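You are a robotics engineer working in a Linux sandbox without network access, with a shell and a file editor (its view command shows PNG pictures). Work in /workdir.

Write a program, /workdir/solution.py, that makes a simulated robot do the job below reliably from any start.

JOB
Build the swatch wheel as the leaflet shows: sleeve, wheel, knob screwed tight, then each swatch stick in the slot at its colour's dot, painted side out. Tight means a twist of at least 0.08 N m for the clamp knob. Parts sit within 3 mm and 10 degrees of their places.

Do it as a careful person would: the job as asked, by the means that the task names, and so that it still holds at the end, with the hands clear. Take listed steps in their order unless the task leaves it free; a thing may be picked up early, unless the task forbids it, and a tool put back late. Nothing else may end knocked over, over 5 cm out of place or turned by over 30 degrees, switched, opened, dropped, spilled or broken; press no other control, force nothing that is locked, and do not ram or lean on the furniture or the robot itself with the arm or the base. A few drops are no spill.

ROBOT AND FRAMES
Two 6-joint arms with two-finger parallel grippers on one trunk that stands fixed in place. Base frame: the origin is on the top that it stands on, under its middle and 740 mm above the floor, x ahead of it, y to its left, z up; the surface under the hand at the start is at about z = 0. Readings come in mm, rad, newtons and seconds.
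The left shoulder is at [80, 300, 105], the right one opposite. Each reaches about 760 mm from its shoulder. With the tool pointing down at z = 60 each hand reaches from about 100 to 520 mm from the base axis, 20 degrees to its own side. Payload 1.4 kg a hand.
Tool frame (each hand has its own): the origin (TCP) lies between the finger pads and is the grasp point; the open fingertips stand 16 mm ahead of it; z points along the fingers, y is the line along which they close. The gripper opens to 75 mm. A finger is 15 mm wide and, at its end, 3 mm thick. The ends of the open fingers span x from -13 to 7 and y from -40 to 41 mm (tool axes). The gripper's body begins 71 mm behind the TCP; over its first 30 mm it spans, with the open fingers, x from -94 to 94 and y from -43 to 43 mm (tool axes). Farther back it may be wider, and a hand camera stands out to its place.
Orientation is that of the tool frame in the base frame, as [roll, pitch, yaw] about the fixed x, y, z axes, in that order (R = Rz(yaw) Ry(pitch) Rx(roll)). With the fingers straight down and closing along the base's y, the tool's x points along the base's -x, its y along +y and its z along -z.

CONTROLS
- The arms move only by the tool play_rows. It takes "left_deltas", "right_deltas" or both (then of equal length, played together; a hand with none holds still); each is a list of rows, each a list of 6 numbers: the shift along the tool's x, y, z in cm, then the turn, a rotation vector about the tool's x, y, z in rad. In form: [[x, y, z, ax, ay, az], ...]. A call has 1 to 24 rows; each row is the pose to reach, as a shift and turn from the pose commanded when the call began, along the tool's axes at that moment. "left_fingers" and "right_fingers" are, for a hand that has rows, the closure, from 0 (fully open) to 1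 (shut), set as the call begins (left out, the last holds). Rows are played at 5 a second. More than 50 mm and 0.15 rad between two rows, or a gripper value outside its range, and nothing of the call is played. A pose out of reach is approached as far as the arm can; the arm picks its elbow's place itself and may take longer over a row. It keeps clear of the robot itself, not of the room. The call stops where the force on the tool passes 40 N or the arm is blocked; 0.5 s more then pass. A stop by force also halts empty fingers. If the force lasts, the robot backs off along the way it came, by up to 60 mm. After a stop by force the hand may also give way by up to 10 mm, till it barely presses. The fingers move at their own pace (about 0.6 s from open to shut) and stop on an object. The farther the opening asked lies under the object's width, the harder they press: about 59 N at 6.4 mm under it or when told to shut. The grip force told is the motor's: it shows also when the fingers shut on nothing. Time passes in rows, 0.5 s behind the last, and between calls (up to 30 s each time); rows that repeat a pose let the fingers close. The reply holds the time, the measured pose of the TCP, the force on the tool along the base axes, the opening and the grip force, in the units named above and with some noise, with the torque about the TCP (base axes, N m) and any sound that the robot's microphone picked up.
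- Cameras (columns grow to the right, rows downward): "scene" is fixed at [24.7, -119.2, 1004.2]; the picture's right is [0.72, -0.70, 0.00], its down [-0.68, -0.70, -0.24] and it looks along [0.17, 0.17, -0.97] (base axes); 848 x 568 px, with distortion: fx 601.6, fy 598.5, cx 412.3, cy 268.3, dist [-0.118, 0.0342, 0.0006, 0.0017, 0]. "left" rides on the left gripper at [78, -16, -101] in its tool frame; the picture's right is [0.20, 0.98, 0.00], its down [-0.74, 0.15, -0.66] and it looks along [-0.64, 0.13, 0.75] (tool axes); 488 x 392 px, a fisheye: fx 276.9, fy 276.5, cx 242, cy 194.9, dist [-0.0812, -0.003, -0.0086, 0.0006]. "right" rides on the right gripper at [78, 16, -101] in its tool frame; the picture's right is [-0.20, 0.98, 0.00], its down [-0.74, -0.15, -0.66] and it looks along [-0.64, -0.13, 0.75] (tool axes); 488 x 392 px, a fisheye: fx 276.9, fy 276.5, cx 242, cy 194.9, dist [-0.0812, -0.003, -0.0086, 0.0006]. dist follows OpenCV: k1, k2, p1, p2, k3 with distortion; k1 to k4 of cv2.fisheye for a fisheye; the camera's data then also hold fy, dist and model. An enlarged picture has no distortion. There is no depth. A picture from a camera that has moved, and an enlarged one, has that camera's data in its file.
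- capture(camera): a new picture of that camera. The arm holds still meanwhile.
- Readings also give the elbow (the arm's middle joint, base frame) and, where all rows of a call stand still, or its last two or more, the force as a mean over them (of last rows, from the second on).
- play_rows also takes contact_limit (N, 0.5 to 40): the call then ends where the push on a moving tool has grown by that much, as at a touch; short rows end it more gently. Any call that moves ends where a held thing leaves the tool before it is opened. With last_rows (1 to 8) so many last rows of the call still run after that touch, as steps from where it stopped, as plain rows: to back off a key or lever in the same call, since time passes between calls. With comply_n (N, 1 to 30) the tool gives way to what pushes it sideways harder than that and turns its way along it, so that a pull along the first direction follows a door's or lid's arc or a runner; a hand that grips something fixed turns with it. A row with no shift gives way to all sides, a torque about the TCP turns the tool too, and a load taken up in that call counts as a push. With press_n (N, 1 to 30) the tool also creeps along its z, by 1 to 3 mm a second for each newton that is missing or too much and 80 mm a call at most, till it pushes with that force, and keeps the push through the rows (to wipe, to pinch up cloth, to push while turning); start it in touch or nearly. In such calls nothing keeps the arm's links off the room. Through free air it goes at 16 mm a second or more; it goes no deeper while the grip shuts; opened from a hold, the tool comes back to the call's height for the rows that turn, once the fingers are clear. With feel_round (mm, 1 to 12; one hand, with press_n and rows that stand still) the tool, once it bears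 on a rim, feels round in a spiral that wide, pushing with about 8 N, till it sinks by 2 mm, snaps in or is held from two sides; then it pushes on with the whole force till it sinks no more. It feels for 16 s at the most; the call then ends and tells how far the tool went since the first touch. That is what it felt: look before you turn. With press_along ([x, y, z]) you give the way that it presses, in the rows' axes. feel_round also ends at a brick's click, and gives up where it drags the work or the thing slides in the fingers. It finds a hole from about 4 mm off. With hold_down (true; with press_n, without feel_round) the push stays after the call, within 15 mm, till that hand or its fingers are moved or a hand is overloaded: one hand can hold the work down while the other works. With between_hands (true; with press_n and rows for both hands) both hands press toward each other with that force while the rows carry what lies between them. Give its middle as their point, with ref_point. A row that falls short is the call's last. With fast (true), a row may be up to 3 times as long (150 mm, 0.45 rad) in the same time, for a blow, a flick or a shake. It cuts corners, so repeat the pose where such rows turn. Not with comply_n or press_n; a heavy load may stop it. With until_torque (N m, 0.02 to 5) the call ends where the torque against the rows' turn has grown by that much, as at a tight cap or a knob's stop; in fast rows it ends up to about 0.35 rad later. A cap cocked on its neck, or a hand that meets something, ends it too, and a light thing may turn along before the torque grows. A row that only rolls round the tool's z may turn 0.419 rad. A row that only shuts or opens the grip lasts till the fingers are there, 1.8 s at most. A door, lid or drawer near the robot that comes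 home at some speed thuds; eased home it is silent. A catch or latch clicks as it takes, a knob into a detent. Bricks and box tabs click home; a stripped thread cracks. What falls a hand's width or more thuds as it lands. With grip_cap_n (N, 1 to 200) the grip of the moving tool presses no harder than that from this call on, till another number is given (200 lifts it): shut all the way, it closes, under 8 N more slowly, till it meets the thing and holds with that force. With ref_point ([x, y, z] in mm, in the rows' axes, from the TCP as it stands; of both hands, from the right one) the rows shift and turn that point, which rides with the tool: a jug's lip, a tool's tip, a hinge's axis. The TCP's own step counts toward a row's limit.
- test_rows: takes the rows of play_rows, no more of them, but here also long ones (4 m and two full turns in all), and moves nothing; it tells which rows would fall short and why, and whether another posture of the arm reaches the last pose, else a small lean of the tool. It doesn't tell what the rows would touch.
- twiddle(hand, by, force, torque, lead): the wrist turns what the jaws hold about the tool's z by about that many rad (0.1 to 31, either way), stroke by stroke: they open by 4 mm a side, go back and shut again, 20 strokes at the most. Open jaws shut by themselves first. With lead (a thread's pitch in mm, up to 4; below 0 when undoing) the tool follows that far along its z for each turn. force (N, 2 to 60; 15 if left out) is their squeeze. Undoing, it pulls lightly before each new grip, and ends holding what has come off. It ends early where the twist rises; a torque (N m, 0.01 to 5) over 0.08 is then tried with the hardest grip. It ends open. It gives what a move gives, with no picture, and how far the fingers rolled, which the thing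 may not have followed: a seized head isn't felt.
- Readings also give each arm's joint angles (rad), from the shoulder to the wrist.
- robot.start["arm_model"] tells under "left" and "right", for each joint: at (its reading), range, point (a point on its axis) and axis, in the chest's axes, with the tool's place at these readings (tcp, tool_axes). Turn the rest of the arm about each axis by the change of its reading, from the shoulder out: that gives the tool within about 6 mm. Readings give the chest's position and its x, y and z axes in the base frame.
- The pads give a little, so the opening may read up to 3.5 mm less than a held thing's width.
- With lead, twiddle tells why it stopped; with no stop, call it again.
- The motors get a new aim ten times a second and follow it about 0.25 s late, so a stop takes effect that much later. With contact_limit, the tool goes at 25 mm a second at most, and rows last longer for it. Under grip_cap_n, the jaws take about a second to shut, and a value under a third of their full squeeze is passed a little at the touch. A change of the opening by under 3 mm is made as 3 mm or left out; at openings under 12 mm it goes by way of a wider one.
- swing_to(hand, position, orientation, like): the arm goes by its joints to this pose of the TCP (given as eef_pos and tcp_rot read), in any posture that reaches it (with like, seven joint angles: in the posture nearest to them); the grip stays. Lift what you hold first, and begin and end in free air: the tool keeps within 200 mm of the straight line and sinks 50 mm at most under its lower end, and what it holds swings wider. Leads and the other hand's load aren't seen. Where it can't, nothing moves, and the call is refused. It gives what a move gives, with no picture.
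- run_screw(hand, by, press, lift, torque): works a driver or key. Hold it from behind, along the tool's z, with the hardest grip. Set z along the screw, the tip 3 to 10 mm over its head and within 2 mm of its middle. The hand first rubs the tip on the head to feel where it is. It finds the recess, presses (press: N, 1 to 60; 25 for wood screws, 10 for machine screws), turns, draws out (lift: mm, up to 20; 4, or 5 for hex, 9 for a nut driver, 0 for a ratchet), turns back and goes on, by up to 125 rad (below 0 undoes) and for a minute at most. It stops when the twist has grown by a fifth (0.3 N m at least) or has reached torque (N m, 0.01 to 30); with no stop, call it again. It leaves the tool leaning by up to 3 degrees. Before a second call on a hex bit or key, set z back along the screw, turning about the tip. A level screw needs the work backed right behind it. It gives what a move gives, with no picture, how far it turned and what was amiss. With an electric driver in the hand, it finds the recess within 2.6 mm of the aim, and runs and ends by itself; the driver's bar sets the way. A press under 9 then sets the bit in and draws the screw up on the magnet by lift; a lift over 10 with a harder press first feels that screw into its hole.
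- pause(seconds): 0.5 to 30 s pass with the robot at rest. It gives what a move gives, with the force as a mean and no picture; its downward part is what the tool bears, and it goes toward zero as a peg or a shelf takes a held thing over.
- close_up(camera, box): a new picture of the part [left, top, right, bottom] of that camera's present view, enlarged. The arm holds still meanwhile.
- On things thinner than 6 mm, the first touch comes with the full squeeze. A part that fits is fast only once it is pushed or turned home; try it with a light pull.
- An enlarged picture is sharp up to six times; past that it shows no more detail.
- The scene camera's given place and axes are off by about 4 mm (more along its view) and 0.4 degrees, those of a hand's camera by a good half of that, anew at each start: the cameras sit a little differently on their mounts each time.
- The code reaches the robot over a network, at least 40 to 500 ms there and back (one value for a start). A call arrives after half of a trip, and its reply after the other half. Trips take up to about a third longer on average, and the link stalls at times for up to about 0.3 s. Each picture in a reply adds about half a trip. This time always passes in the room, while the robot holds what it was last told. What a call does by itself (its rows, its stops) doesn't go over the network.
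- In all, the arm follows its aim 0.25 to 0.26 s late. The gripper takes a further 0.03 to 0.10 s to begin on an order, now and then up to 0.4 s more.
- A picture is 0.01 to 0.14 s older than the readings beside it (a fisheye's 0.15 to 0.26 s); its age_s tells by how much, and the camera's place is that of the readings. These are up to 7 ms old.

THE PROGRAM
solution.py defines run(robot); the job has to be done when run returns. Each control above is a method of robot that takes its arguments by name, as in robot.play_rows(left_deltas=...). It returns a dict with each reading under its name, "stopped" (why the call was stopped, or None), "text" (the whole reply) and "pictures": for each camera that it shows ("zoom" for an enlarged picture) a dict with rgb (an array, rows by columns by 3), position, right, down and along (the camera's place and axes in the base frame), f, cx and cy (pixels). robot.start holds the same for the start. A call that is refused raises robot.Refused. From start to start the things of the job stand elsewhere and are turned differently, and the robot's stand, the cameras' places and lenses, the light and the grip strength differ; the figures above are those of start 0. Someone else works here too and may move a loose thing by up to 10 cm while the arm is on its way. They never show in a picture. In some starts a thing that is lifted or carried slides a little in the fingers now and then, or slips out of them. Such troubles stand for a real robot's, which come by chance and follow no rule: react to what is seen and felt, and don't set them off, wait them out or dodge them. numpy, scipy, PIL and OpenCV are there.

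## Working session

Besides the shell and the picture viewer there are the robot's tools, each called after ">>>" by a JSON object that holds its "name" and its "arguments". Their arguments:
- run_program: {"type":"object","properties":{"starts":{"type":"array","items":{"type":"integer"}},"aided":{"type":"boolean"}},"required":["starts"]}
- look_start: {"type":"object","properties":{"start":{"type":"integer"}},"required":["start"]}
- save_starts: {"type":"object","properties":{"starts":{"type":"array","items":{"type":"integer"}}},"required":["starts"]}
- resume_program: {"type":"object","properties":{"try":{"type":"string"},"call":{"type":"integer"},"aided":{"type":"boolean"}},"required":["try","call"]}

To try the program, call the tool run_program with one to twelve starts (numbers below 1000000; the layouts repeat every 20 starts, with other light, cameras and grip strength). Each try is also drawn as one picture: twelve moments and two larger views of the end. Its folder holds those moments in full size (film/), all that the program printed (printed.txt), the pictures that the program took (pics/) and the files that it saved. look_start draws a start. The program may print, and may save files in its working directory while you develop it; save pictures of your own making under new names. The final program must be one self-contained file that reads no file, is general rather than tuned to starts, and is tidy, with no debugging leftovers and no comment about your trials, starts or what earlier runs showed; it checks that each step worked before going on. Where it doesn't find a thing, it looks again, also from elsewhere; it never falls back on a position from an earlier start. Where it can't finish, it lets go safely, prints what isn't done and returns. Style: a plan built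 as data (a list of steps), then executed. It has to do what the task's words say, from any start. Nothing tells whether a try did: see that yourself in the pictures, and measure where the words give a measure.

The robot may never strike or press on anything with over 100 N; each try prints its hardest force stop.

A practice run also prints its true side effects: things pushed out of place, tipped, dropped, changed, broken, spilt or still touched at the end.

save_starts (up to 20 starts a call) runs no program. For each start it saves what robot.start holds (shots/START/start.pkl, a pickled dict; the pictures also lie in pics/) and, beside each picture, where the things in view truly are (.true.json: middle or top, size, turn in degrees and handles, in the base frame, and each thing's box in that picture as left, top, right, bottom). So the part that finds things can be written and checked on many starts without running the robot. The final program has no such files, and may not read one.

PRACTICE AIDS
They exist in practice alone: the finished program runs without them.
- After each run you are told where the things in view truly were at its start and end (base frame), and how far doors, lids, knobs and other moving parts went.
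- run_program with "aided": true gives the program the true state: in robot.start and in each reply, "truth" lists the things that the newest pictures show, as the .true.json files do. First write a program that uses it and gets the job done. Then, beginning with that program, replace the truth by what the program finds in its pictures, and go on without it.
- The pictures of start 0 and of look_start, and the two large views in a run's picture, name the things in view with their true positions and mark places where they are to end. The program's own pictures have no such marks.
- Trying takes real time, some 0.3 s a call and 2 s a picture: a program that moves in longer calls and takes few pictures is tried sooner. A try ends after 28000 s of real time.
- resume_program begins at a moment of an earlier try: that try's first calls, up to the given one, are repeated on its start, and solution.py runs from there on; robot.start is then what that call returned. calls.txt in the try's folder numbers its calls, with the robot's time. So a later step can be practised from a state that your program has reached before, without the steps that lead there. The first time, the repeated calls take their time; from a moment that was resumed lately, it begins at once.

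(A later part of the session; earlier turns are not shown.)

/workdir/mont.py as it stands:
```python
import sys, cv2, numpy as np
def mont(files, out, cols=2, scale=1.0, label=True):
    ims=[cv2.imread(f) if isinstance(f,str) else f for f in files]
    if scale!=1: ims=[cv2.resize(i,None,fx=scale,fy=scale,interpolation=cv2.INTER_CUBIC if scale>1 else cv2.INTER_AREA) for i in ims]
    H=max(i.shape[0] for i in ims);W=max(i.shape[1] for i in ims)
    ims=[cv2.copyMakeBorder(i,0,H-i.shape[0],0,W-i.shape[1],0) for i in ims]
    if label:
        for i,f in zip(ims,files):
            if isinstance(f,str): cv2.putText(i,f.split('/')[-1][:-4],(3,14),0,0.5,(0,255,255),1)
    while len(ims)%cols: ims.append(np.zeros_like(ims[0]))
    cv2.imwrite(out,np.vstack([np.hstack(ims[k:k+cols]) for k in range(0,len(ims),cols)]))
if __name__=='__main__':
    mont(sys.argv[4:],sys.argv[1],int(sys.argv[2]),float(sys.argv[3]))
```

```bash
cd /workdir; cat > solution.py <<'EOF'
import numpy as np, pickle, time
from scipy.spatial.transform import Rotation as Rot
np.set_printoptions(precision=3,suppress=True,linewidth=200)
def rv(v): return Rot.from_rotvec(v).as_matrix()
DOWN=np.diag([-1.,1,-1])
def ori(yaw,tilt): return rv([0,0,np.radians(yaw)])@rv([0,-np.radians(tilt),0])@DOWN
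LOG=[]
def run(robot):
    def call(name,**k):
        t=time.time()
        try: r=getattr(robot,name)(**k)
        except robot.Refused as e:
            print('REFUSED',name,k,e); return None
        LOG.append((name,k,r)); r['_t']=time.time()-t
        return r
    def swing(h,p,yaw,tilt):
        r=call('swing_to',hand=h,position=list(map(float,p)),orientation=Rot.from_matrix(ori(yaw,tilt)).as_euler('xyz').tolist())
        if r: print('swing',h,p,r[h+'_eef_pos'],np.degrees(Rot.from_matrix(Rot.from_euler('xyz',r[h+'_tcp_rot']).as_matrix()@ori(yaw,tilt).T).as_rotvec()),r['clock'],r['_t'])
        return r
    r=swing('left',[300,60,200],-45,25); print(r['text'], r.keys())
    r=call('capture',camera='left'); print(r['text'], r.keys(), r['_t'])
    r=call('play_rows',left_deltas=[[0,0,0,0,0,0]]); print(r['text'], r.keys(), r['pictures'].keys(), r['_t'])
    print(call('test_rows',left_deltas=[[0,0,-10,0,0,0]])['text'])
    for ax in range(3):
        for s in [1]*8+[-1]*16+[1]*8:
            d=[0.]*6; d[ax]=0.1*s
            r=call('play_rows',left_deltas=[d]); 
            print(ax,s,r['left_eef_pos'],r['left_tcp_rot'],r['left_joint angles'],r['left_contact_force'],r['clock'],round(r['_t'],2))
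    r=call('capture',camera='left')
    pickle.dump(LOG,open('log.pkl','wb'))
EOF
```

```text
(no output)
```

>>> {"name": "run_program", "arguments": {"starts": [5]}}

```text
start 5: the program ran to its end; ended at 81 s after 101 calls; force stops 0; side effects: none; picture: runs/003_start5/film.png
truly, at the start (base frame, mm): spacer sleeve middle [387.0, -165.0, 33.0], turned -94.0 degrees; slotted wheel middle [357.0, 208.0, 25.0], turned -20.0 degrees; red swatch stick middle [227.0, 152.0, 45.0], turned -90.0 degrees; orange swatch stick middle [227.0, -160.0, 45.0], turned -90.0 degrees; yellow swatch stick middle [227.0, 288.0, 45.0], turned -90.0 degrees; green swatch stick middle [227.0, -228.0, 45.0], turned -90.0 degrees; teal swatch stick middle [227.0, 220.0, 45.0], turned -90.0 degrees; blue swatch stick middle [227.0, -92.0, 45.0], turned -90.0 degrees; purple swatch stick middle [227.0, -262.0, 45.0], turned -90.0 degrees; pink swatch stick middle [227.0, 322.0, 45.0], turned -90.0 degrees; brown swatch stick middle [227.0, -194.0, 45.0], turned -90.0 degrees; black swatch stick middle [227.0, 254.0, 45.0], turned -90.0 degrees; white swatch stick middle [227.0, -126.0, 45.0], turned -90.0 degrees; grey swatch stick middle [227.0, 186.0, 45.0], turned -90.0 degrees; clamp knob middle [322.0, -215.0, 17.0], turned -174.0 degrees; swatch wheel leaflet middle [600.0, 96.0, 133.0], turned -92.0 degrees
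truly, at the end (base frame, mm): spacer sleeve middle [387.0, -165.0, 33.0], turned -94.0 degrees; slotted wheel middle [357.0, 208.0, 25.0], turned -20.0 degrees; red swatch stick middle [227.0, 152.0, 45.0], turned -90.0 degrees; orange swatch stick middle [227.0, -160.0, 45.0], turned -90.0 degrees; yellow swatch stick middle [227.0, 288.0, 45.0], turned -90.0 degrees; green swatch stick middle [227.0, -228.0, 45.0], turned -90.0 degrees; teal swatch stick middle [227.0, 220.0, 45.0], turned -90.0 degrees; blue swatch stick middle [227.0, -92.0, 45.0], turned -90.0 degrees; purple swatch stick middle [227.0, -262.0, 45.0], turned -90.0 degrees; pink swatch stick middle [227.0, 322.0, 45.0], turned -90.0 degrees; brown swatch stick middle [227.0, -194.0, 45.0], turned -90.0 degrees; black swatch stick middle [227.0, 254.0, 45.0], turned -90.0 degrees; white swatch stick middle [227.0, -126.0, 45.0], turned -90.0 degrees; grey swatch stick middle [227.0, 186.0, 45.0], turned -90.0 degrees; clamp knob middle [322.0, -215.0, 17.0], turned -174.0 degrees; swatch wheel foot middle [295.0, 30.0, 63.0], turned -90.0 degrees
3, 0.0, 1.503, 1.143, 1.574, 0.005] [0.6, 0.1, -1.7] 64.8 0.84
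2 -1 [301.6, 58.0, 193.7] [3.14, 0.433, 2.36] [0.787, 0.061, 0.0, 1.503, 1.143, 1.574, 0.003] [1.5, -0.9, 0.2] 65.6 0.7
2 -1 [301.1, 58.3, 193.4] [3.14, 0.431, 2.358] [0.787, 0.061, 0.0, 1.503, 1.147, 1.574, 0.005] [-0.5, 0.0, -0.1] 66.5 0.88
2 -1 [300.2, 58.7, 193.2] [3.14, 0.428, 2.358] [0.789, 0.061, 0.0, 1.503, 1.15, 1.574, 0.005] [0.5, 0.6, -1.6] 67.3 0.86
2 -1 [300.1, 59.5, 195.0] [3.14, 0.428, 2.36] [0.787, 0.061, 0.0, 1.496, 1.157, 1.574, 0.003] [1.0, -1.7, -0.3] 68.1 0.97
2 -1 [299.5, 59.0, 195.2] [3.14, 0.426, 2.358] [0.789, 0.061, 0.0, 1.494, 1.161, 1.574, 0.005] [0.0, 0.3, -0.9] 68.9 1.6
2 -1 [299.6, 59.9, 195.8] [3.14, 0.425, 2.36] [0.787, 0.061, 0.0, 1.492, 1.164, 1.574, 0.003] [-1.0, -0.5, -1.0] 69.7 0.69
2 -1 [298.7, 60.3, 196.5] [3.14, 0.424, 2.358] [0.789, 0.061, 0.0, 1.491, 1.168, 1.574, 0.005] [0.0, 0.4, -1.9] 70.5 0.8
2 -1 [298.2, 60.7, 197.1] [3.14, 0.424, 2.358] [0.789, 0.058, 0.0, 1.489, 1.171, 1.574, 0.005] [0.2, 0.4, -1.1] 71.4 0.86
2 -1 [298.6, 60.9, 199.3] [3.14, 0.427, 2.36] [0.787, 0.059, 0.0, 1.48, 1.175, 1.574, 0.003] [-1.5, 1.1, -3.0] 72.2 0.88
2 -1 [298.1, 61.1, 199.8] [3.14, 0.424, 2.358] [0.789, 0.058, 0.0, 1.478, 1.18, 1.574, 0.005] [-0.6, -0.3, -1.1] 73.0 0.76
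2 -1 [298.0, 61.3, 201.0] [3.14, 0.426, 2.359] [0.787, 0.058, 0.0, 1.475, 1.183, 1.574, 0.003] [-0.3, 0.0, -1.2] 73.8 0.93
2 -1 [298.0, 61.3, 201.0] [3.14, 0.426, 2.359] [0.787, 0.058, 0.0, 1.475, 1.183, 1.574, 0.005] [-0.3, 0.1, -0.9] 74.6 1.78
2 1 [298.0, 61.2, 201.1] [3.14, 0.426, 2.359] [0.787, 0.058, 0.0, 1.475, 1.183, 1.574, 0.005] [0.6, -0.1, -1.3] 75.5 0.93
2 1 [298.3, 61.6, 201.1] [3.14, 0.426, 2.358] [0.785, 0.058, 0.0, 1.475, 1.183, 1.574, 0.003] [-0.9, -0.5, -0.8] 76.3 0.95
2 1 [298.4, 61.6, 201.1] [3.14, 0.426, 2.358] [0.785, 0.058, 0.0, 1.475, 1.183, 1.574, 0.003] [-0.4, -0.6, -1.0] 77.1 0.77
2 1 [298.4, 61.6, 201.1] [3.14, 0.426, 2.358] [0.785, 0.058, 0.0, 1.475, 1.183, 1.574, 0.003] [0.4, -0.8, 0.1] 78.0 0.73
2 1 [298.5, 61.3, 201.2] [3.14, 0.428, 2.358] [0.787, 0.058, 0.0, 1.475, 1.182, 1.574, 0.003] [0.8, -0.6, -0.2] 78.8 0.69
2 1 [299.0, 60.8, 200.9] [3.14, 0.429, 2.358] [0.787, 0.058, 0.0, 1.475, 1.178, 1.574, 0.003] [-0.6, -0.7, 0.5] 79.6 0.71
2 1 [299.4, 60.0, 201.1] [3.14, 0.433, 2.358] [0.787, 0.058, 0.0, 1.475, 1.175, 1.574, 0.003] [0.7, -1.5, 2.2] 80.4 1.83
2 1 [299.3, 59.9, 200.3] [3.14, 0.433, 2.358] [0.787, 0.058, 0.0, 1.478, 1.173, 1.574, 0.003] [1.3, -1.7, 2.5] 81.2 0.7
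```

```bash
cd /workdir; d=$(ls -d runs/* | tail -1); ls $d $d/pics | head -40; cut -c1-220 $d/printed.txt | head -130
```

```text
runs/003_start5:
calls.txt
film
film.png
log.pkl
pics
printed.txt
solution.py

runs/003_start5/pics:
000_left.json
000_left.png
000_right.json
000_right.png
000_scene.json
000_scene.png
002_left.json
002_left.png
115_left.json
115_left.png
swing left [300, 60, 200] [302.8, 59.8, 198.7] [0.167 0.585 0.886] 1.3 1.586888313293457
clock: 1.3
left_eef_pos: [302.8, 59.8, 198.7]
left_tcp_rot: [-3.136, 0.427, 2.374]
left_contact_force: [0.7, 0.1, 0.4]
left_torque: [-0.03, -0.01, 0.0]
left_width: 75.0
left_grasp_force: 0.2
left_joint angles: [0.777, 0.07, 0.0, 1.471, 1.171, 1.569, 0.009]
left_elbow: [86.9, 272.9, 368.0]
right_eef_pos: [396.5, -295.1, 124.7]
right_tcp_rot: [3.135, -0.019, -3.142]
right_contact_force: [0.8, -0.1, 0.5]
right_torque: [-0.06, 0.03, -0.01]
right_width: 75.0
right_grasp_force: 0.1
right_joint angles: [0.009, 0.445, 0.0, 1.285, 1.433, 1.564, 0.009]
right_elbow: [193.2, -299.0, 342.9]
chest position: [0.0, -0.0, 104.9]
chest axes: [[1.0, 0.0, 0.0], [0.0, 1.0, 0.0], [0.0, 0.0, 1.0]] dict_keys(['stopped', 'text', 'clock', 'left_eef_pos', 'left_tcp_rot', 'left_contact_force', 'left_torque', 'left_width', 'left_grasp_force', 'left_joint an
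taken dict_keys(['stopped', 'text', 'taken', 'pictures', '_t']) 1.8069922924041748
clock: 2.3
left_eef_pos: [302.0, 59.0, 198.6]
left_tcp_rot: [-3.135, 0.429, 2.37]
left_contact_force: [1.3, -1.3, 0.9]
left_mean force: [1.44, -1.01, 1.09]
left_torque: [0.03, 0.01, 0.0]
left_width: 75.0
left_grasp_force: 0.0
left_joint angles: [0.78, 0.07, 0.0, 1.471, 1.171, 1.567, 0.009]
left_elbow: [86.9, 272.9, 368.0]
right_eef_pos: [396.5, -295.1, 124.7]
right_tcp_rot: [3.135, -0.019, -3.142]
right_contact_force: [-0.9, 0.8, -0.6]
right_mean force: [0.27, 0.07, 0.3]
right_torque: [0.0, 0.05, -0.02]
right_width: 75.0
right_grasp_force: 0.0
right_joint angles: [0.009, 0.445, 0.0, 1.285, 1.433, 1.564, 0.009]
right_elbow: [193.2, -299.0, 342.9]
left joints allow a turn about the tool's z of: [2.094, -2.094]
chest position: [0.0, -0.0, 104.9]
chest axes: [[1.0, 0.0, 0.0], [0.0, 1.0, 0.0], [0.0, 0.0, 1.0]] dict_keys(['stopped', 'text', 'clock', 'left_eef_pos', 'left_tcp_rot', 'left_contact_force', 'left_mean force', 'left_torque', 'left_width', 'left_grasp_for
left hand would fall short: row 1 (row 1: joint 4 at its end (1 is at the shoulder); short by 10.0 mm and 0.0 rad; no clear posture reaches the last pose from here; it does with the tool turned by [-0.017, -0.244, 0.07] 
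0 1 [301.3, 60.0, 198.4] [-3.135, 0.427, 2.37] [0.78, 0.066, 0.0, 1.477, 1.171, 1.567, 0.009] [1.5, -1.8, 2.1] 3.3 0.76
0 1 [299.8, 61.2, 197.9] [-3.134, 0.426, 2.37] [0.78, 0.061, 0.0, 1.484, 1.171, 1.567, 0.009] [1.6, -1.4, 1.3] 4.3 1.01
0 1 [299.0, 62.2, 197.3] [-3.134, 0.426, 2.37] [0.78, 0.054, 0.0, 1.492, 1.169, 1.567, 0.009] [4.0, -2.6, 2.6] 5.1 0.9
0 1 [297.7, 62.7, 196.5] [-3.134, 0.426, 2.368] [0.782, 0.051, 0.0, 1.501, 1.164, 1.567, 0.009] [2.4, -0.7, 2.3] 5.9 1.84
0 1 [297.7, 62.8, 196.4] [-3.134, 0.424, 2.368] [0.782, 0.051, 0.0, 1.501, 1.164, 1.567, 0.009] [1.7, -0.8, 1.3] 6.7 0.88
0 1 [297.2, 63.3, 196.2] [-3.135, 0.428, 2.369] [0.782, 0.045, 0.0, 1.506, 1.162, 1.567, 0.007] [1.9, -0.9, 1.7] 7.5 0.85
0 1 [297.0, 63.6, 196.1] [-3.135, 0.426, 2.368] [0.782, 0.042, 0.0, 1.51, 1.162, 1.567, 0.007] [0.9, -1.3, 1.9] 8.3 0.69
0 1 [296.0, 64.8, 194.8] [-3.135, 0.426, 2.368] [0.782, 0.037, 0.0, 1.522, 1.157, 1.567, 0.007] [2.0, -1.9, 1.6] 9.2 0.67
0 -1 [296.1, 64.9, 194.7] [-3.135, 0.426, 2.368] [0.78, 0.037, 0.0, 1.522, 1.157, 1.567, 0.007] [0.5, 0.1, 0.0] 10.0 0.63
0 -1 [296.4, 65.2, 194.7] [-3.136, 0.425, 2.366] [0.78, 0.038, 0.0, 1.52, 1.157, 1.567, 0.003] [-0.6, 0.5, -0.3] 10.8 0.71
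0 -1 [297.1, 65.2, 195.8] [-3.136, 0.428, 2.366] [0.778, 0.038, 0.0, 1.517, 1.157, 1.567, 0.003] [-2.1, 2.3, -3.7] 11.6 1.58
0 -1 [297.5, 64.3, 197.1] [-3.136, 0.433, 2.367] [0.78, 0.038, 0.0, 1.513, 1.157, 1.567, 0.003] [-1.6, 0.4, -2.5] 12.4 0.62
0 -1 [297.6, 63.4, 199.4] [-3.136, 0.438, 2.365] [0.782, 0.038, 0.0, 1.504, 1.161, 1.567, 0.003] [-1.2, 1.8, -1.7] 13.2 0.63
0 -1 [298.1, 62.9, 199.9] [-3.136, 0.44, 2.365] [0.782, 0.04, 0.0, 1.501, 1.161, 1.567, 0.003] [-0.1, 0.5, -1.2] 14.1 0.67
0 -1 [298.2, 62.5, 199.3] [-3.136, 0.438, 2.365] [0.782, 0.042, 0.0, 1.501, 1.161, 1.567, 0.003] [-0.7, 1.7, -2.0] 14.9 0.74
0 -1 [299.1, 61.4, 199.0] [-3.136, 0.437, 2.365] [0.782, 0.049, 0.0, 1.496, 1.161, 1.567, 0.003] [-1.8, 2.9, -3.1] 15.7 0.65
0 -1 [300.0, 60.9, 199.7] [-3.136, 0.438, 2.365] [0.782, 0.052, 0.0, 1.491, 1.162, 1.567, 0.003] [-1.5, 1.0, -1.4] 16.5 0.7
0 -1 [301.2, 60.1, 200.5] [-3.136, 0.44, 2.365] [0.78, 0.056, 0.0, 1.482, 1.164, 1.567, 0.003] [-0.9, 1.4, 0.1] 17.4 1.77
0 -1 [301.3, 59.6, 200.3] [-3.136, 0.438, 2.365] [0.782, 0.058, 0.0, 1.48, 1.164, 1.567, 0.003] [-1.7, 1.8, -1.6] 18.2 0.84
0 -1 [301.7, 59.0, 201.0] [-3.136, 0.438, 2.363] [0.782, 0.063, 0.0, 1.473, 1.168, 1.567, 0.003] [-1.8, 1.5, -2.7] 19.0 0.86
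0 -1 [302.2, 58.3, 201.8] [-3.136, 0.438, 2.363] [0.782, 0.066, 0.0, 1.466, 1.171, 1.567, 0.003] [-1.5, 1.6, -1.7] 19.8 0.9
0 -1 [303.0, 57.7, 202.6] [-3.136, 0.438, 2.363] [0.782, 0.072, 0.0, 1.457, 1.175, 1.567, 0.003] [-2.4, 2.3, -2.8] 20.6 0.95
0 -1 [303.7, 57.0, 202.8] [-3.136, 0.438, 2.363] [0.782, 0.075, 0.0, 1.45, 1.176, 1.567, 0.003] [-3.1, 2.7, -3.5] 21.4 0.86
0 -1 [304.6, 56.0, 204.0] [-3.136, 0.44, 2.363] [0.782, 0.08, 0.0, 1.443, 1.178, 1.567, 0.003] [-2.3, 1.5, -2.1] 22.2 1.09
0 1 [304.8, 56.3, 204.1] [-3.136, 0.44, 2.365] [0.782, 0.079, 0.0, 1.443, 1.178, 1.567, 0.003] [1.1, 0.2, -1.0] 23.1 1.67
0 1 [304.6, 56.1, 204.1] [-3.136, 0.44, 2.363] [0.782, 0.079, 0.0, 1.443, 1.178, 1.567, 0.003] [-0.2, -0.5, 1.4] 23.9 0.91
0 1 [304.6, 56.4, 203.9] [-3.136, 0.44, 2.365] [0.782, 0.079, 0.0, 1.443, 1.178, 1.567, 0.003] [0.9, -1.0, 0.8] 24.7 0.83
0 1 [304.1, 56.6, 202.5] [-3.136, 0.436, 2.363] [0.782, 0.079, 0.0, 1.447, 1.178, 1.567, 0.003] [0.6, -0.2, 1.0] 25.5 0.84
0 1 [302.6, 58.0, 198.8] [-3.136, 0.426, 2.363] [0.782, 0.079, 0.0, 1.461, 1.176, 1.567, 0.003] [2.5, -2.5, 1.3] 26.3 0.84
0 1 [302.4, 58.4, 199.3] [-3.136, 0.428, 2.365] [0.782, 0.075, 0.0, 1.463, 1.176, 1.567, 0.003] [1.6, -2.1, 1.7] 27.1 0.77
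0 1 [301.2, 59.4, 198.6] [-3.136, 0.426, 2.365] [0.782, 0.07, 0.0, 1.471, 1.175, 1.567, 0.003] [1.1, -1.7, 2.9] 28.0 0.65
0 1 [300.9, 60.1, 198.2] [-3.136, 0.426, 2.365] [0.782, 0.066, 0.0, 1.477, 1.173, 1.567, 0.003] [1.7, -1.9, 1.6] 28.8 1.81
1 1 [300.9, 60.1, 198.2] [-3.136, 0.426, 2.365] [0.782, 0.066, 0.0, 1.477, 1.173, 1.567, 0.003] [1.4, -0.3, 1.6] 29.6 0.92
1 1 [301.6, 60.8, 198.0] [-3.136, 0.426, 2.365] [0.778, 0.066, 0.0, 1.477, 1.173, 1.567, 0.002] [0.1, -2.0, 1.0] 30.4 0.9
1 1 [302.1, 60.9, 197.8] [-3.138, 0.426, 2.363] [0.777, 0.066, 0.0, 1.478, 1.171, 1.567, 0.0] [0.0, -2.0, 1.1] 31.2 0.79
1 1 [302.5, 61.6, 197.7] [-3.138, 0.426, 2.363] [0.775, 0.066, 0.0, 1.478, 1.171, 1.566, -0.003] [0.9, -1.5, 0.2] 32.1 0.74
1 1 [303.6, 62.6, 197.8] [-3.14, 0.426, 2.363] [0.771, 0.066, 0.0, 1.478, 1.171, 1.566, -0.007] [-0.3, -1.1, -0.1] 32.9 0.84
1 1 [304.3, 63.7, 198.0] [-3.142, 0.426, 2.363] [0.766, 0.066, 0.0, 1.478, 1.171, 1.566, -0.01] [-0.5, -0.4, 0.4] 33.7 0.83
1 1 [304.3, 63.7, 198.0] [-3.142, 0.426, 2.363] [0.766, 0.066, 0.0, 1.478, 1.171, 1.566, -0.01] [0.1, -1.1, 1.6] 34.5 1.89
1 1 [304.9, 64.4, 197.9] [-3.142, 0.426, 2.363] [0.764, 0.066, 0.0, 1.478, 1.171, 1.564, -0.014] [1.0, -0.7, 1.0] 35.4 1.0
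1 -1 [305.0, 64.5, 197.9] [-3.142, 0.426, 2.363] [0.764, 0.066, 0.0, 1.478, 1.171, 1.564, -0.014] [1.3, -1.6, 0.4] 36.2 0.66
1 -1 [304.7, 64.2, 197.9] [-3.141, 0.426, 2.361] [0.766, 0.066, 0.0, 1.478, 1.171, 1.566, -0.012] [0.3, -1.2, 0.1] 37.0 0.67
1 -1 [304.5, 64.0, 197.9] [-3.141, 0.426, 2.361] [0.766, 0.066, 0.0, 1.478, 1.171, 1.566, -0.012] [0.5, -1.1, 1.5] 37.8 0.68
1 -1 [304.0, 63.2, 197.8] [-3.141, 0.426, 2.36] [0.77, 0.066, 0.0, 1.478, 1.171, 1.566, -0.012] [1.5, -0.5, 0.5] 38.6 0.78
1 -1 [303.8, 63.0, 197.8] [-3.142, 0.426, 2.358] [0.771, 0.066, 0.0, 1.478, 1.171, 1.566, -0.012] [2.1, -0.2, 0.8] 39.5 0.64
1 -1 [302.9, 62.1, 198.0] [3.141, 0.426, 2.356] [0.775, 0.066, 0.0, 1.478, 1.171, 1.566, -0.01] [2.1, -0.8, 1.4] 40.3 1.53
1 -1 [302.5, 61.7, 198.0] [-3.14, 0.426, 2.356] [0.775, 0.066, 0.0, 1.478, 1.171, 1.566, -0.009] [1.9, 0.0, 0.7] 41.1 0.87
1 -1 [301.7, 60.8, 197.9] [-3.14, 0.426, 2.356] [0.778, 0.066, 0.0, 1.478, 1.171, 1.566, -0.005] [0.8, 1.4, -0.2] 41.9 0.84
1 -1 [300.3, 59.7, 198.0] [-3.14, 0.426, 2.353] [0.784, 0.066, 0.0, 1.478, 1.171, 1.567, -0.003] [1.0, -0.4, 1.1] 42.7 0.85
1 -1 [299.5, 58.6, 197.9] [-3.14, 0.426, 2.353] [0.789, 0.066, 0.0, 1.478, 1.171, 1.569, 0.0] [1.2, -0.3, 0.9] 43.5 1.04
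1 -1 [298.8, 58.1, 198.4] [-3.14, 0.429, 2.353] [0.791, 0.063, 0.0, 1.48, 1.169, 1.571, 0.002] [0.1, -0.2, 0.9] 44.4 1.06
1 -1 [298.2, 57.6, 198.7] [-3.14, 0.429, 2.353] [0.794, 0.063, 0.0, 1.48, 1.169, 1.571, 0.005] [2.6, -1.0, 1.6] 45.2 1.01
1 -1 [298.0, 57.0, 198.4] [-3.14, 0.429, 2.353] [0.796, 0.063, 0.0, 1.48, 1.169, 1.571, 0.007] [1.8, -1.2, 1.1] 46.0 1.72
1 -1 [296.5, 55.6, 198.5] [-3.14, 0.429, 2.353] [0.801, 0.063, 0.0, 1.48, 1.169, 1.574, 0.012] [1.0, 0.1, 0.2] 46.8 0.83
1 -1 [296.5, 55.5, 198.5] [-3.14, 0.429, 2.353] [0.801, 0.063, 0.0, 1.48, 1.169, 1.574, 0.01] [0.6, -0.2, 0.6] 47.6 0.84
1 -1 [295.4, 54.5, 198.6] [-3.14, 0.429, 2.351] [0.808, 0.063, 0.0, 1.48, 1.169, 1.576, 0.016] [1.4, -1.0, 0.6] 48.5 0.8
1 1 [295.7, 54.7, 198.6] [-3.14, 0.429, 2.353] [0.806, 0.063, 0.0, 1.48, 1.169, 1.576, 0.016] [0.9, -0.2, 0.0] 49.3 0.96
1 1 [295.9, 55.0, 198.4] [-3.14, 0.429, 2.353] [0.805, 0.063, 0.0, 1.48, 1.169, 1.576, 0.016] [1.1, -0.4, 0.0] 50.1 0.71
1 1 [296.7, 55.5, 198.6] [-3.14, 0.431, 2.356] [0.801, 0.063, 0.0, 1.48, 1.168, 1.574, 0.014] [0.4, -1.1, 1.4] 50.9 0.68
1 1 [296.6, 55.5, 198.6] [-3.14, 0.431, 2.356] [0.801, 0.063, 0.0, 1.48, 1.169, 1.574, 0.014] [-0.1, -0.9, 0.3] 51.8 1.68
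1 1 [297.2, 56.4, 198.7] [-3.14, 0.431, 2.356] [0.799, 0.063, 0.0, 1.48, 1.169, 1.574, 0.012] [-0.3, -0.4, 0.9] 52.6 0.97
1 1 [298.2, 57.5, 198.5] [-3.14, 0.431, 2.358] [0.794, 0.063, 0.0, 1.48, 1.168, 1.574, 0.01] [0.8, -1.7, 0.3] 53.4 0.92
1 1 [299.4, 58.5, 198.6] [-3.142, 0.431, 2.36] [0.791, 0.063, 0.0, 1.48, 1.168, 1.574, 0.007] [1.4, -2.1, 0.7] 54.2 0.65
1 1 [299.8, 59.1, 198.8] [-3.142, 0.431, 2.36] [0.789, 0.063, 0.0, 1.48, 1.168, 1.574, 0.005] [1.2, -1.7, 1.2] 55.0 0.64
2 1 [299.9, 59.1, 198.7] [-3.142, 0.431, 2.36] [0.789, 0.063, 0.0, 1.48, 1.168, 1.574, 0.005] [0.5, -0.7, 0.9] 55.8 0.64
2 1 [300.0, 59.0, 197.1] [-3.142, 0.429, 2.36] [0.787, 0.063, 0.0, 1.487, 1.162, 1.574, 0.005] [1.1, -1.8, 1.9] 56.6 0.67
2 1 [300.4, 58.5, 196.9] [-3.142, 0.431, 2.36] [0.789, 0.063, 0.0, 1.489, 1.159, 1.574, 0.005] [0.2, -1.4, 0.8] 57.5 1.71
2 1 [300.6, 59.0, 195.1] [3.14, 0.429, 2.36] [0.787, 0.061, 0.0, 1.496, 1.155, 1.574, 0.003] [-0.5, -2.7, 2.0] 58.3 0.85
2 1 [301.1, 58.3, 195.0] [3.14, 0.433, 2.36] [0.787, 0.063, 0.0, 1.496, 1.15, 1.574, 0.005] [0.4, -0.8, 0.7] 59.1 0.85
2 1 [301.5, 58.1, 194.5] [3.14, 0.434, 2.36] [0.787, 0.063, 0.0, 1.499, 1.147, 1.574, 0.003] [1.6, -0.8, 0.7] 59.9 0.86
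2 1 [301.7, 57.8, 194.4] [3.14, 0.434, 2.36] [0.787, 0.063, 0.0, 1.499, 1.145, 1.574, 0.003] [-0.2, -0.5, 1.1] 60.7 0.93
2 1 [302.3, 57.7, 193.4] [3.14, 0.436, 2.359] [0.787, 0.063, 0.0, 1.503, 1.141, 1.574, 0.003] [-0.1, -1.5, 2.2] 61.5 0.87
2 -1 [302.2, 57.6, 193.4] [3.14, 0.436, 2.359] [0.787, 0.061, 0.0, 1.503, 1.141, 1.574, 0.003] [0.5, -1.0, 0.3] 62.4 0.88
2 -1 [302.2, 57.6, 193.4] [3.14, 0.436, 2.359] [0.787, 0.061, 0.0, 1.503, 1.141, 1.574, 0.003] [-0.2, -1.3, -0.6] 63.2 1.5
2 -1 [302.2, 57.6, 193.4] [3.14, 0.436, 2.359] [0.787, 0.063, 0.0, 1.503, 1.141, 1.574, 0.005] [-0.4, 0.6, 0.3] 64.0 0.88
2 -1 [301.4, 57.6, 193.6] [3.14, 0.433, 2.358] [0.789, 0.063, 0.0, 1.503, 1.143, 1.574, 0.005] [0.6, 0.1, -1.7] 64.8 0.84
2 -1 [301.6, 58.0, 193.7] [3.14, 0.433, 2.36] [0.787, 0.061, 0.0, 1.503, 1.143, 1.574, 0.003] [1.5, -0.9, 0.2] 65.6 0.7
2 -1 [301.1, 58.3, 193.4] [3.14, 0.431, 2.358] [0.787, 0.061, 0.0, 1.503, 1.147, 1.574, 0.005] [-0.5, 0.0, -0.1] 66.5 0.88
2 -1 [300.2, 58.7, 193.2] [3.14, 0.428, 2.358] [0.789, 0.061, 0.0, 1.503, 1.15, 1.574, 0.005] [0.5, 0.6, -1.6] 67.3 0.86
2 -1 [300.1, 59.5, 195.0] [3.14, 0.428, 2.36] [0.787, 0.061, 0.0, 1.496, 1.157, 1.574, 0.003] [1.0, -1.7, -0.3] 68.1 0.97
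2 -1 [299.5, 59.0, 195.2] [3.14, 0.426, 2.358] [0.789, 0.061, 0.0, 1.494, 1.161, 1.574, 0.005] [0.0, 0.3, -0.9] 68.9 1.6
2 -1 [299.6, 59.9, 195.8] [3.14, 0.425, 2.36] [0.787, 0.061, 0.0, 1.492, 1.164, 1.574, 0.003] [-1.0, -0.5, -1.0] 69.7 0.69
2 -1 [298.7, 60.3, 196.5] [3.14, 0.424, 2.358] [0.789, 0.061, 0.0, 1.491, 1.168, 1.574, 0.005] [0.0, 0.4, -1.9] 70.5 0.8
2 -1 [298.2, 60.7, 197.1] [3.14, 0.424, 2.358] [0.789, 0.058, 0.0, 1.489, 1.171, 1.574, 0.005] [0.2, 0.4, -1.1] 71.4 0.86
2 -1 [298.6, 60.9, 199.3] [3.14, 0.427, 2.36] [0.787, 0.059, 0.0, 1.48, 1.175, 1.574, 0.003] [-1.5, 1.1, -3.0] 72.2 0.88
2 -1 [298.1, 61.1, 199.8] [3.14, 0.424, 2.358] [0.789, 0.058, 0.0, 1.478, 1.18, 1.574, 0.005] [-0.6, -0.3, -1.1] 73.0 0.76
```

```bash
cd /workdir; cat > explore_base.py <<'EOF'
import numpy as np, pickle, time, cv2
from scipy.spatial.transform import Rotation as Rot
np.set_printoptions(precision=3,suppress=True,linewidth=200)
def rv(v): return Rot.from_rotvec(v).as_matrix()
DOWN=np.diag([-1.,1,-1])
def ori(yaw,tilt): return rv([0,0,np.radians(yaw)])@rv([0,-np.radians(tilt),0])@DOWN
LOG=[]
class X:
    def __init__(s,robot): s.r=robot; s.last=robot.start; s.out=open('out.txt','w')
    def p(s,*a): print(*a,file=s.out,flush=True)
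    def call(s,name,**k):
        t=time.time()
        try: r=getattr(s.r,name)(**k)
        except s.r.Refused as e:
            s.p('REFUSED',name,k,e); return None
        r['_t']=time.time()-t
        if 'clock' in r: s.last=r
        LOG.append((name,k,r,s.last))
        return r
    def swing(s,h,p,yaw,tilt):
        r=s.call('swing_to',hand=h,position=list(map(float,p)),orientation=Rot.from_matrix(ori(yaw,tilt)).as_euler('xyz').tolist())
        if r: s.p('swing',h,p,r[h+'_eef_pos'],np.degrees(Rot.from_matrix(Rot.from_euler('xyz',r[h+'_tcp_rot']).as_matrix()@ori(yaw,tilt).T).as_rotvec()),r['clock'],r['_t'])
        return r
    def fingers(s,h,c,n=4):
        return s.call('play_rows',**{h+'_deltas':[[0]*6]*n,h+'_fingers':c})
    def cap(s,c): return s.call('capture',camera=c)['pictures'][c]
    def zoom(s,c,box): return s.call('close_up',camera=c,box=[int(b) for b in box])['pictures']['zoom']
    def done(s): pickle.dump(LOG,open('log.pkl','wb'))
def fish(pic,P):
    d=np.array(P,float)-pic['position']; x,y,z=d@pic['right'],d@pic['down'],d@pic['along']
    r=np.hypot(x,y); th=np.arctan2(r,z); k=pic['dist']
    td=th*(1+k[0]*th**2+k[1]*th**4+k[2]*th**6+k[3]*th**8)
    return np.array([pic['cx']+pic['f']*td*x/r,pic['cy']+pic['fy']*td*y/r])
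EOF
cat explore_base.py > solution.py; cat >> solution.py <<'EOF'
def run(robot):
    x=X(robot)
    def look(h,P,half):
        pic=x.cap(h); u=fish(pic,P); x.p(u)
        x.zoom(h,[max(0,u[0]-half),max(0,u[1]-half),min(488,u[0]+half),min(392,u[1]+half)]); return pic
    x.swing('left',[260,90,165],-45,25); x.fingers('left',0)
    look('left',[295,30,90],60)
    x.fingers('left',1)
    pic=x.cap('left'); x.zoom('left',[200,110,290,200])
    x.fingers('left',0)
    x.swing('left',[200,240,120],0,30); x.fingers('left',0)
    look('left',[227,254,50],70)
    x.swing('left',[227,254,125],-90,0); x.fingers('left',0.7)
    look('left',[227,254,50],50)
    x.swing('left',[330,200,150],-20,10); x.fingers('left',0)
    look('left',[357,208,25],90)
    r=x.call('play_rows',left_deltas=[[0]*6]*24); x.p(r['_t'],r['clock'])
    x.swing('right',[330,-150,100],0,15); x.fingers('right',0)
    look('right',[387,-165,33],45)
    x.swing('right',[300,-215,90],0,10); x.fingers('right',0)
    look('right',[322,-215,17],45)
    x.swing('left',[330,100,200],-45,30)
    x.swing('right',[300,-120,260],70,60); x.cap('right'); 
    x.done()
EOF
```

```text
(no output)
```

>>> {"name": "run_program", "arguments": {"starts": [5]}}

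```text
start 5: the program ran to its end; ended at 31 s after 32 calls; force stops 0; side effects: none; picture: runs/004_start5/film.png
truly, at the start (base frame, mm): spacer sleeve middle [387.0, -165.0, 33.0], turned -94.0 degrees; slotted wheel middle [357.0, 208.0, 25.0], turned -20.0 degrees; red swatch stick middle [227.0, 152.0, 45.0], turned -90.0 degrees; orange swatch stick middle [227.0, -160.0, 45.0], turned -90.0 degrees; yellow swatch stick middle [227.0, 288.0, 45.0], turned -90.0 degrees; green swatch stick middle [227.0, -228.0, 45.0], turned -90.0 degrees; teal swatch stick middle [227.0, 220.0, 45.0], turned -90.0 degrees; blue swatch stick middle [227.0, -92.0, 45.0], turned -90.0 degrees; purple swatch stick middle [227.0, -262.0, 45.0], turned -90.0 degrees; pink swatch stick middle [227.0, 322.0, 45.0], turned -90.0 degrees; brown swatch stick middle [227.0, -194.0, 45.0], turned -90.0 degrees; black swatch stick middle [227.0, 254.0, 45.0], turned -90.0 degrees; white swatch stick middle [227.0, -126.0, 45.0], turned -90.0 degrees; grey swatch stick middle [227.0, 186.0, 45.0], turned -90.0 degrees; clamp knob middle [322.0, -215.0, 17.0], turned -174.0 degrees; swatch wheel leaflet middle [600.0, 96.0, 133.0], turned -92.0 degrees
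truly, at the end (base frame, mm): spacer sleeve middle [387.0, -165.0, 33.0], turned -94.0 degrees; slotted wheel middle [357.0, 208.0, 25.0], turned -20.0 degrees; red swatch stick middle [227.0, 152.0, 45.0], turned -90.0 degrees; orange swatch stick middle [227.0, -160.0, 45.0], turned -90.0 degrees; yellow swatch stick middle [227.0, 288.0, 45.0], turned -90.0 degrees; green swatch stick middle [227.0, -228.0, 45.0], turned -90.0 degrees; teal swatch stick middle [227.0, 220.0, 45.0], turned -90.0 degrees; blue swatch stick middle [227.0, -92.0, 45.0], turned -90.0 degrees; purple swatch stick middle [227.0, -262.0, 45.0], turned -90.0 degrees; pink swatch stick middle [227.0, 322.0, 45.0], turned -90.0 degrees; brown swatch stick middle [227.0, -194.0, 45.0], turned -90.0 degrees; black swatch stick middle [227.0, 254.0, 45.0], turned -90.0 degrees; white swatch stick middle [227.0, -126.0, 45.0], turned -90.0 degrees; grey swatch stick middle [227.0, 186.0, 45.0], turned -90.0 degrees; clamp knob middle [322.0, -215.0, 17.0], turned -174.0 degrees; swatch wheel foot middle [295.0, 30.0, 63.0], turned -90.0 degrees
```

```bash
cd /workdir; d=$(ls -d runs/* | tail -1); cat $d/out.txt; python3 mont.py view/a.png 4 1 $(ls $d/pics/*.png | grep -v 000_)
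```

```text
swing left [260, 90, 165] [261.4, 89.5, 164.6] [0.132 0.621 0.518] 1.3 1.7403852939605713
[212.161 133.055]
swing left [200, 240, 120] [200.3, 237.6, 121.9] [-0.02   0.092 -0.733] 8.3 1.7859585285186768
[268.624 102.261]
swing left [227, 254, 125] [225.3, 255.0, 124.0] [ 0.287 -0.32   0.297] 11.5 1.2741446495056152
[242.576 118.297]
swing left [330, 200, 150] [326.3, 200.3, 149.8] [ 0.326 -0.028 -0.949] 14.9 1.5014317035675049
[259.903  96.641]
3.6402554512023926 22.5
swing right [330, -150, 100] [332.2, -149.2, 99.4] [0.308 0.62  0.402] 23.7 2.1914737224578857
[230.536 159.879]
swing right [300, -215, 90] [304.1, -212.9, 90.6] [-0.091 -0.6   -0.222] 26.4 0.9595987796783447
[240.253 121.134]
swing left [330, 100, 200] [329.7, 103.6, 193.8] [1.048 1.187 1.262] 29.2 0.9201970100402832
swing right [300, -120, 260] [299.6, -120.5, 255.0] [-0.345  1.05  -0.607] 30.3 0.9282369613647461
```

View /workdir/view/a.png

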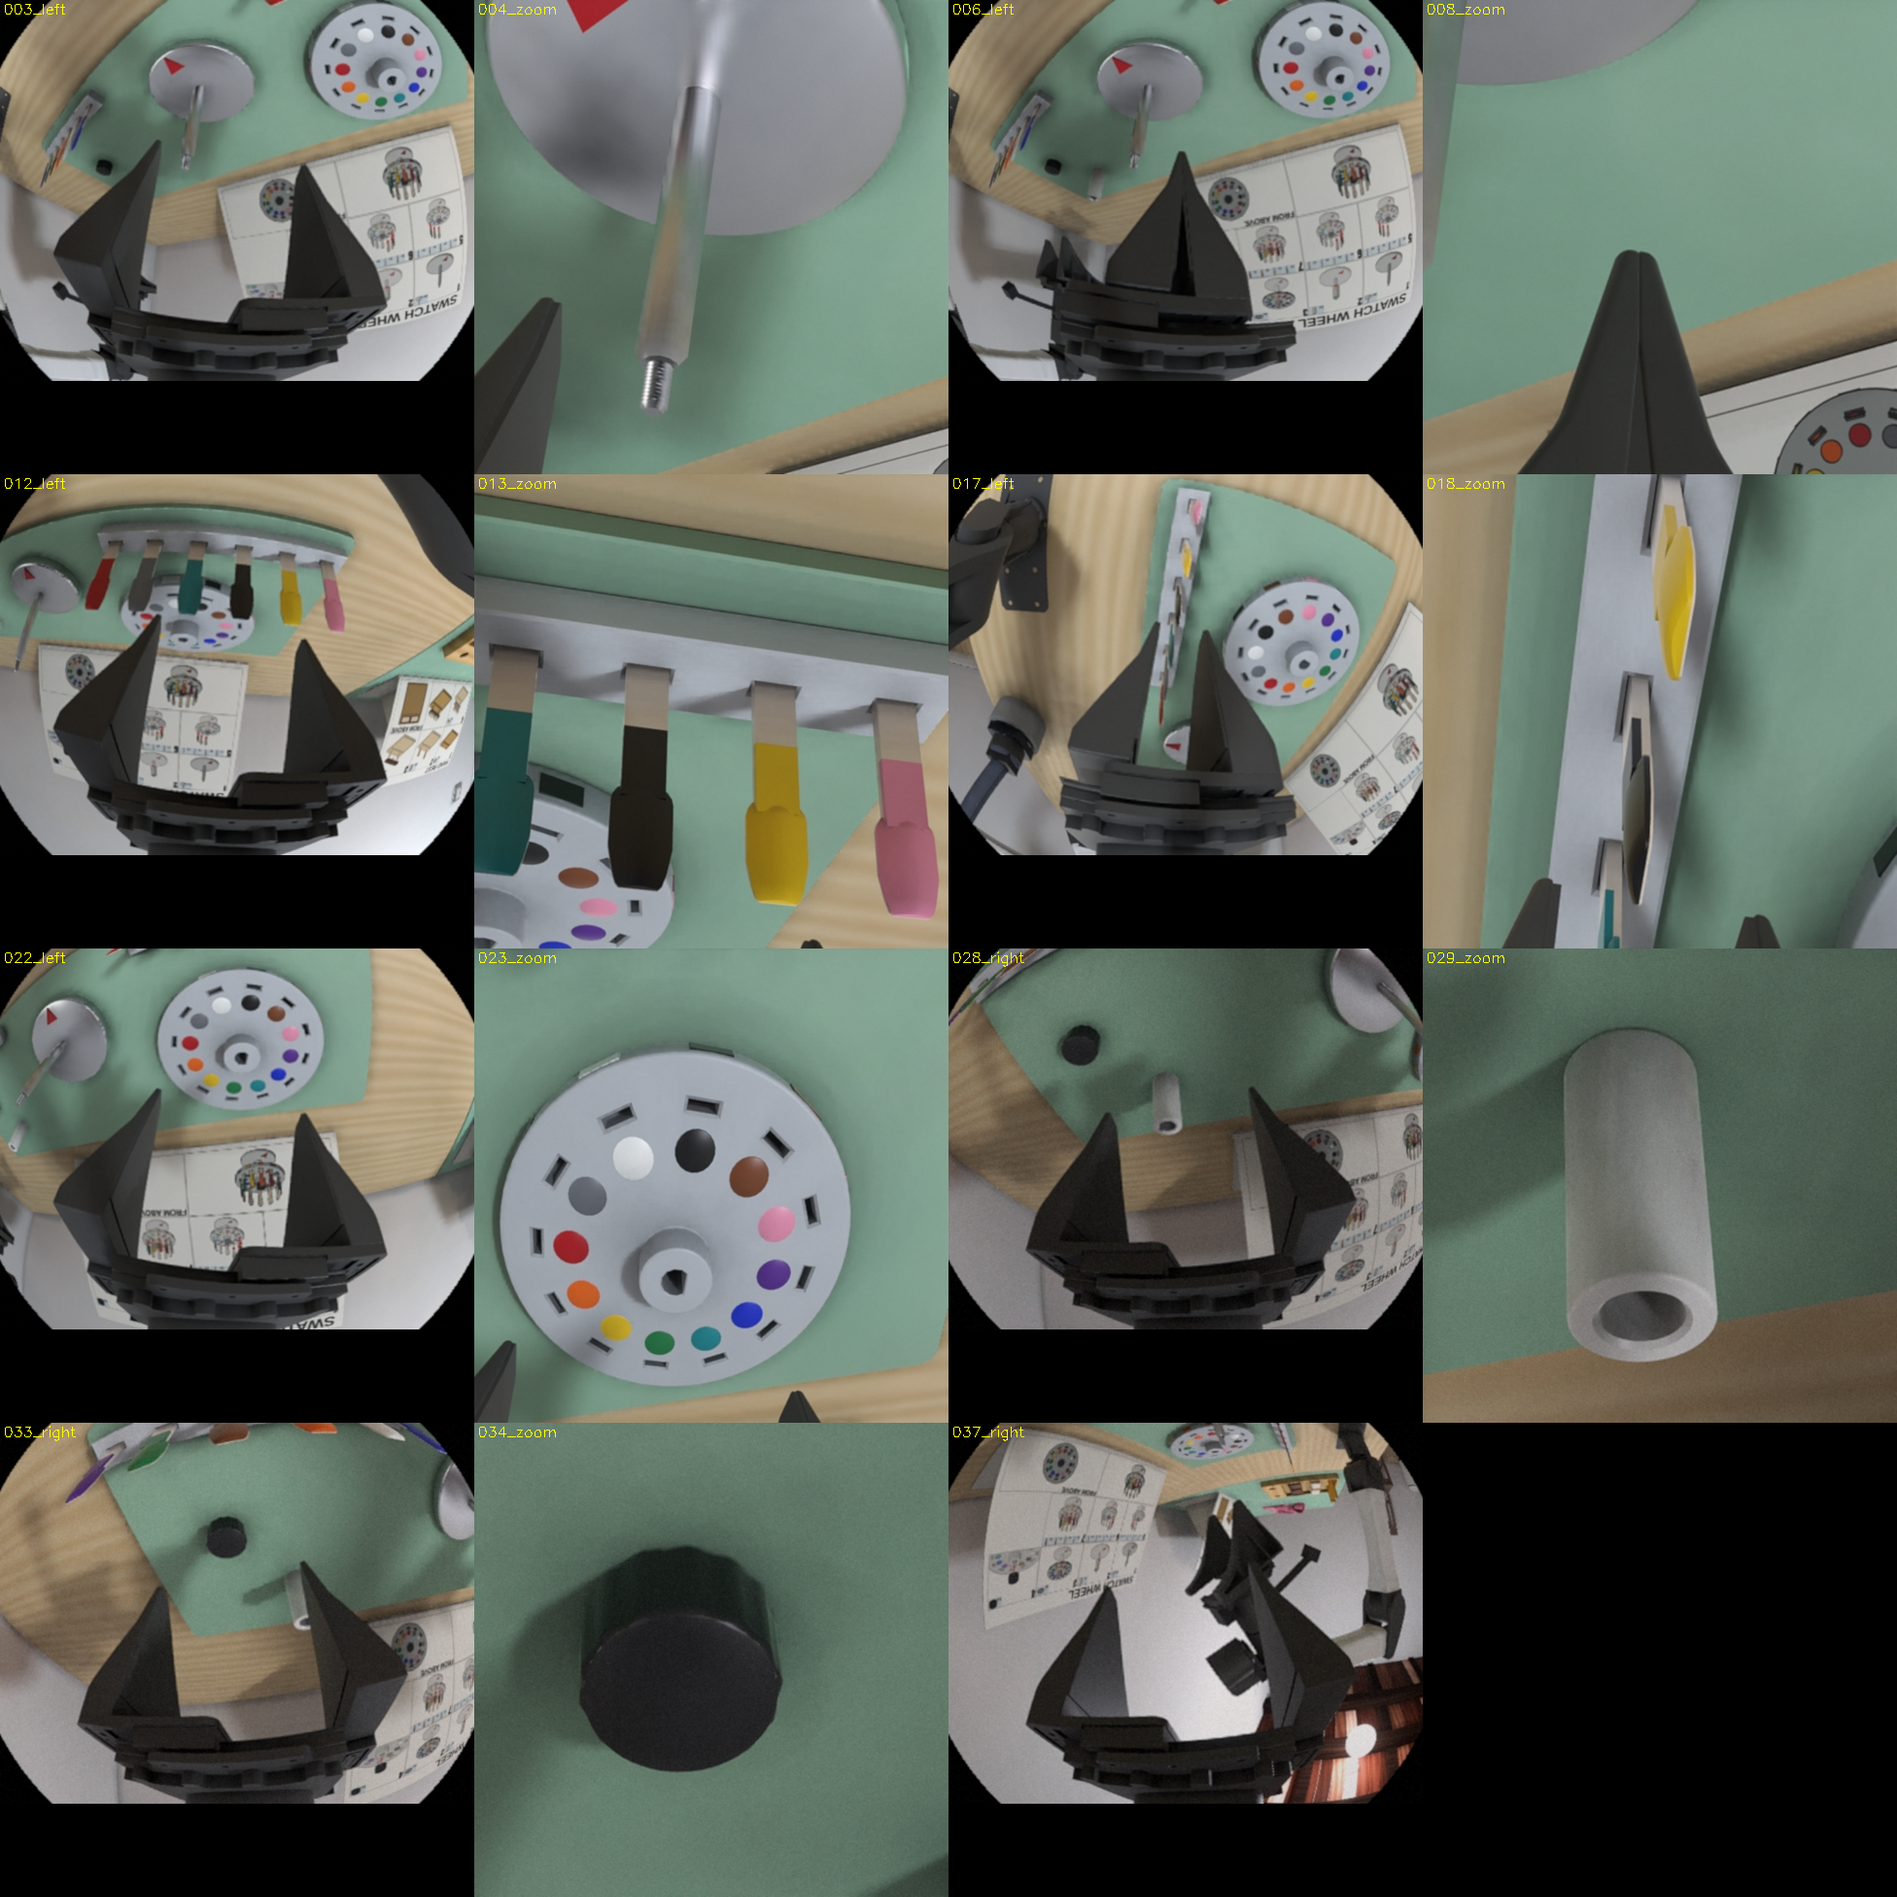

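```bash
cd /workdir; cat > vt.py <<'EOF'
import numpy as np, cv2, json, pickle
from scipy.spatial.transform import Rotation as Rot
from scipy.optimize import least_squares
np.set_printoptions(precision=3,suppress=True,linewidth=200)
def load(path):
    d=json.load(open(path+'.json')); d={k:(np.array(v) if isinstance(v,list) else v) for k,v in d.items()}
    d['rgb']=cv2.imread(path+'.png')[:,:,::-1].copy(); return d
def proj(pic,P):
    d=np.asarray(P,float)-pic['position']; x,y,z=d@pic['right'],d@pic['down'],d@pic['along']
    m=pic.get('model'); fy=pic.get('fy',pic['f'])
    if m=='fisheye':
        r=np.hypot(x,y)+1e-12; th=np.arctan2(r,z); k=pic['dist']
        td=th*(1+k[0]*th**2+k[1]*th**4+k[2]*th**6+k[3]*th**8); a,b=td*x/r,td*y/r
    else:
        a,b=x/z,y/z
        if m=='radial':
            k1,k2,p1,p2,k3=pic['dist']; r2=a*a+b*b; g=1+k1*r2+k2*r2**2+k3*r2**3
            a,b=a*g+2*p1*a*b+p2*(r2+2*a*a),b*g+p1*(r2+2*b*b)+2*p2*a*b
    return np.stack([pic['cx']+pic['f']*a,pic['cy']+fy*b],-1)
def rect(pic,o,ex,ey,w,h,s,grid=5):
    u,v=np.meshgrid((np.arange(int(w*s))-w*s/2)/s,(np.arange(int(h*s))-h*s/2)/s)
    P=np.array(o)+u[...,None]*np.array(ex)+v[...,None]*np.array(ey)
    m=proj(pic,P).astype(np.float32)
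    im=cv2.remap(pic['rgb'],m[...,0],m[...,1],cv2.INTER_CUBIC)[:,:,::-1].copy()
    if grid:
        ov=im.copy()
        for g in np.arange(-100,101)*grid:
            x=int(round(w*s/2+g*s)); y=int(round(h*s/2+g*s))
            c=(0,0,255) if g==0 else (255,255,0)
            cv2.line(ov,(x,0),(x,im.shape[0]),c,1); cv2.line(ov,(0,y),(im.shape[1],y),c,1)
        im=cv2.addWeighted(im,0.75,ov,0.25,0)
    return im
EOF
python3 -c "
from vt import *
from mont import mont
p=load('runs/002_start5/pics/006_zoom')
a=np.radians(-20)
im=rect(p,[357,208,22],[np.cos(a),np.sin(a),0],[np.sin(a),-np.cos(a),0],170,170,7,10)
cv2.imwrite('view/a.png',im)
"
```

```text
(no output)
```

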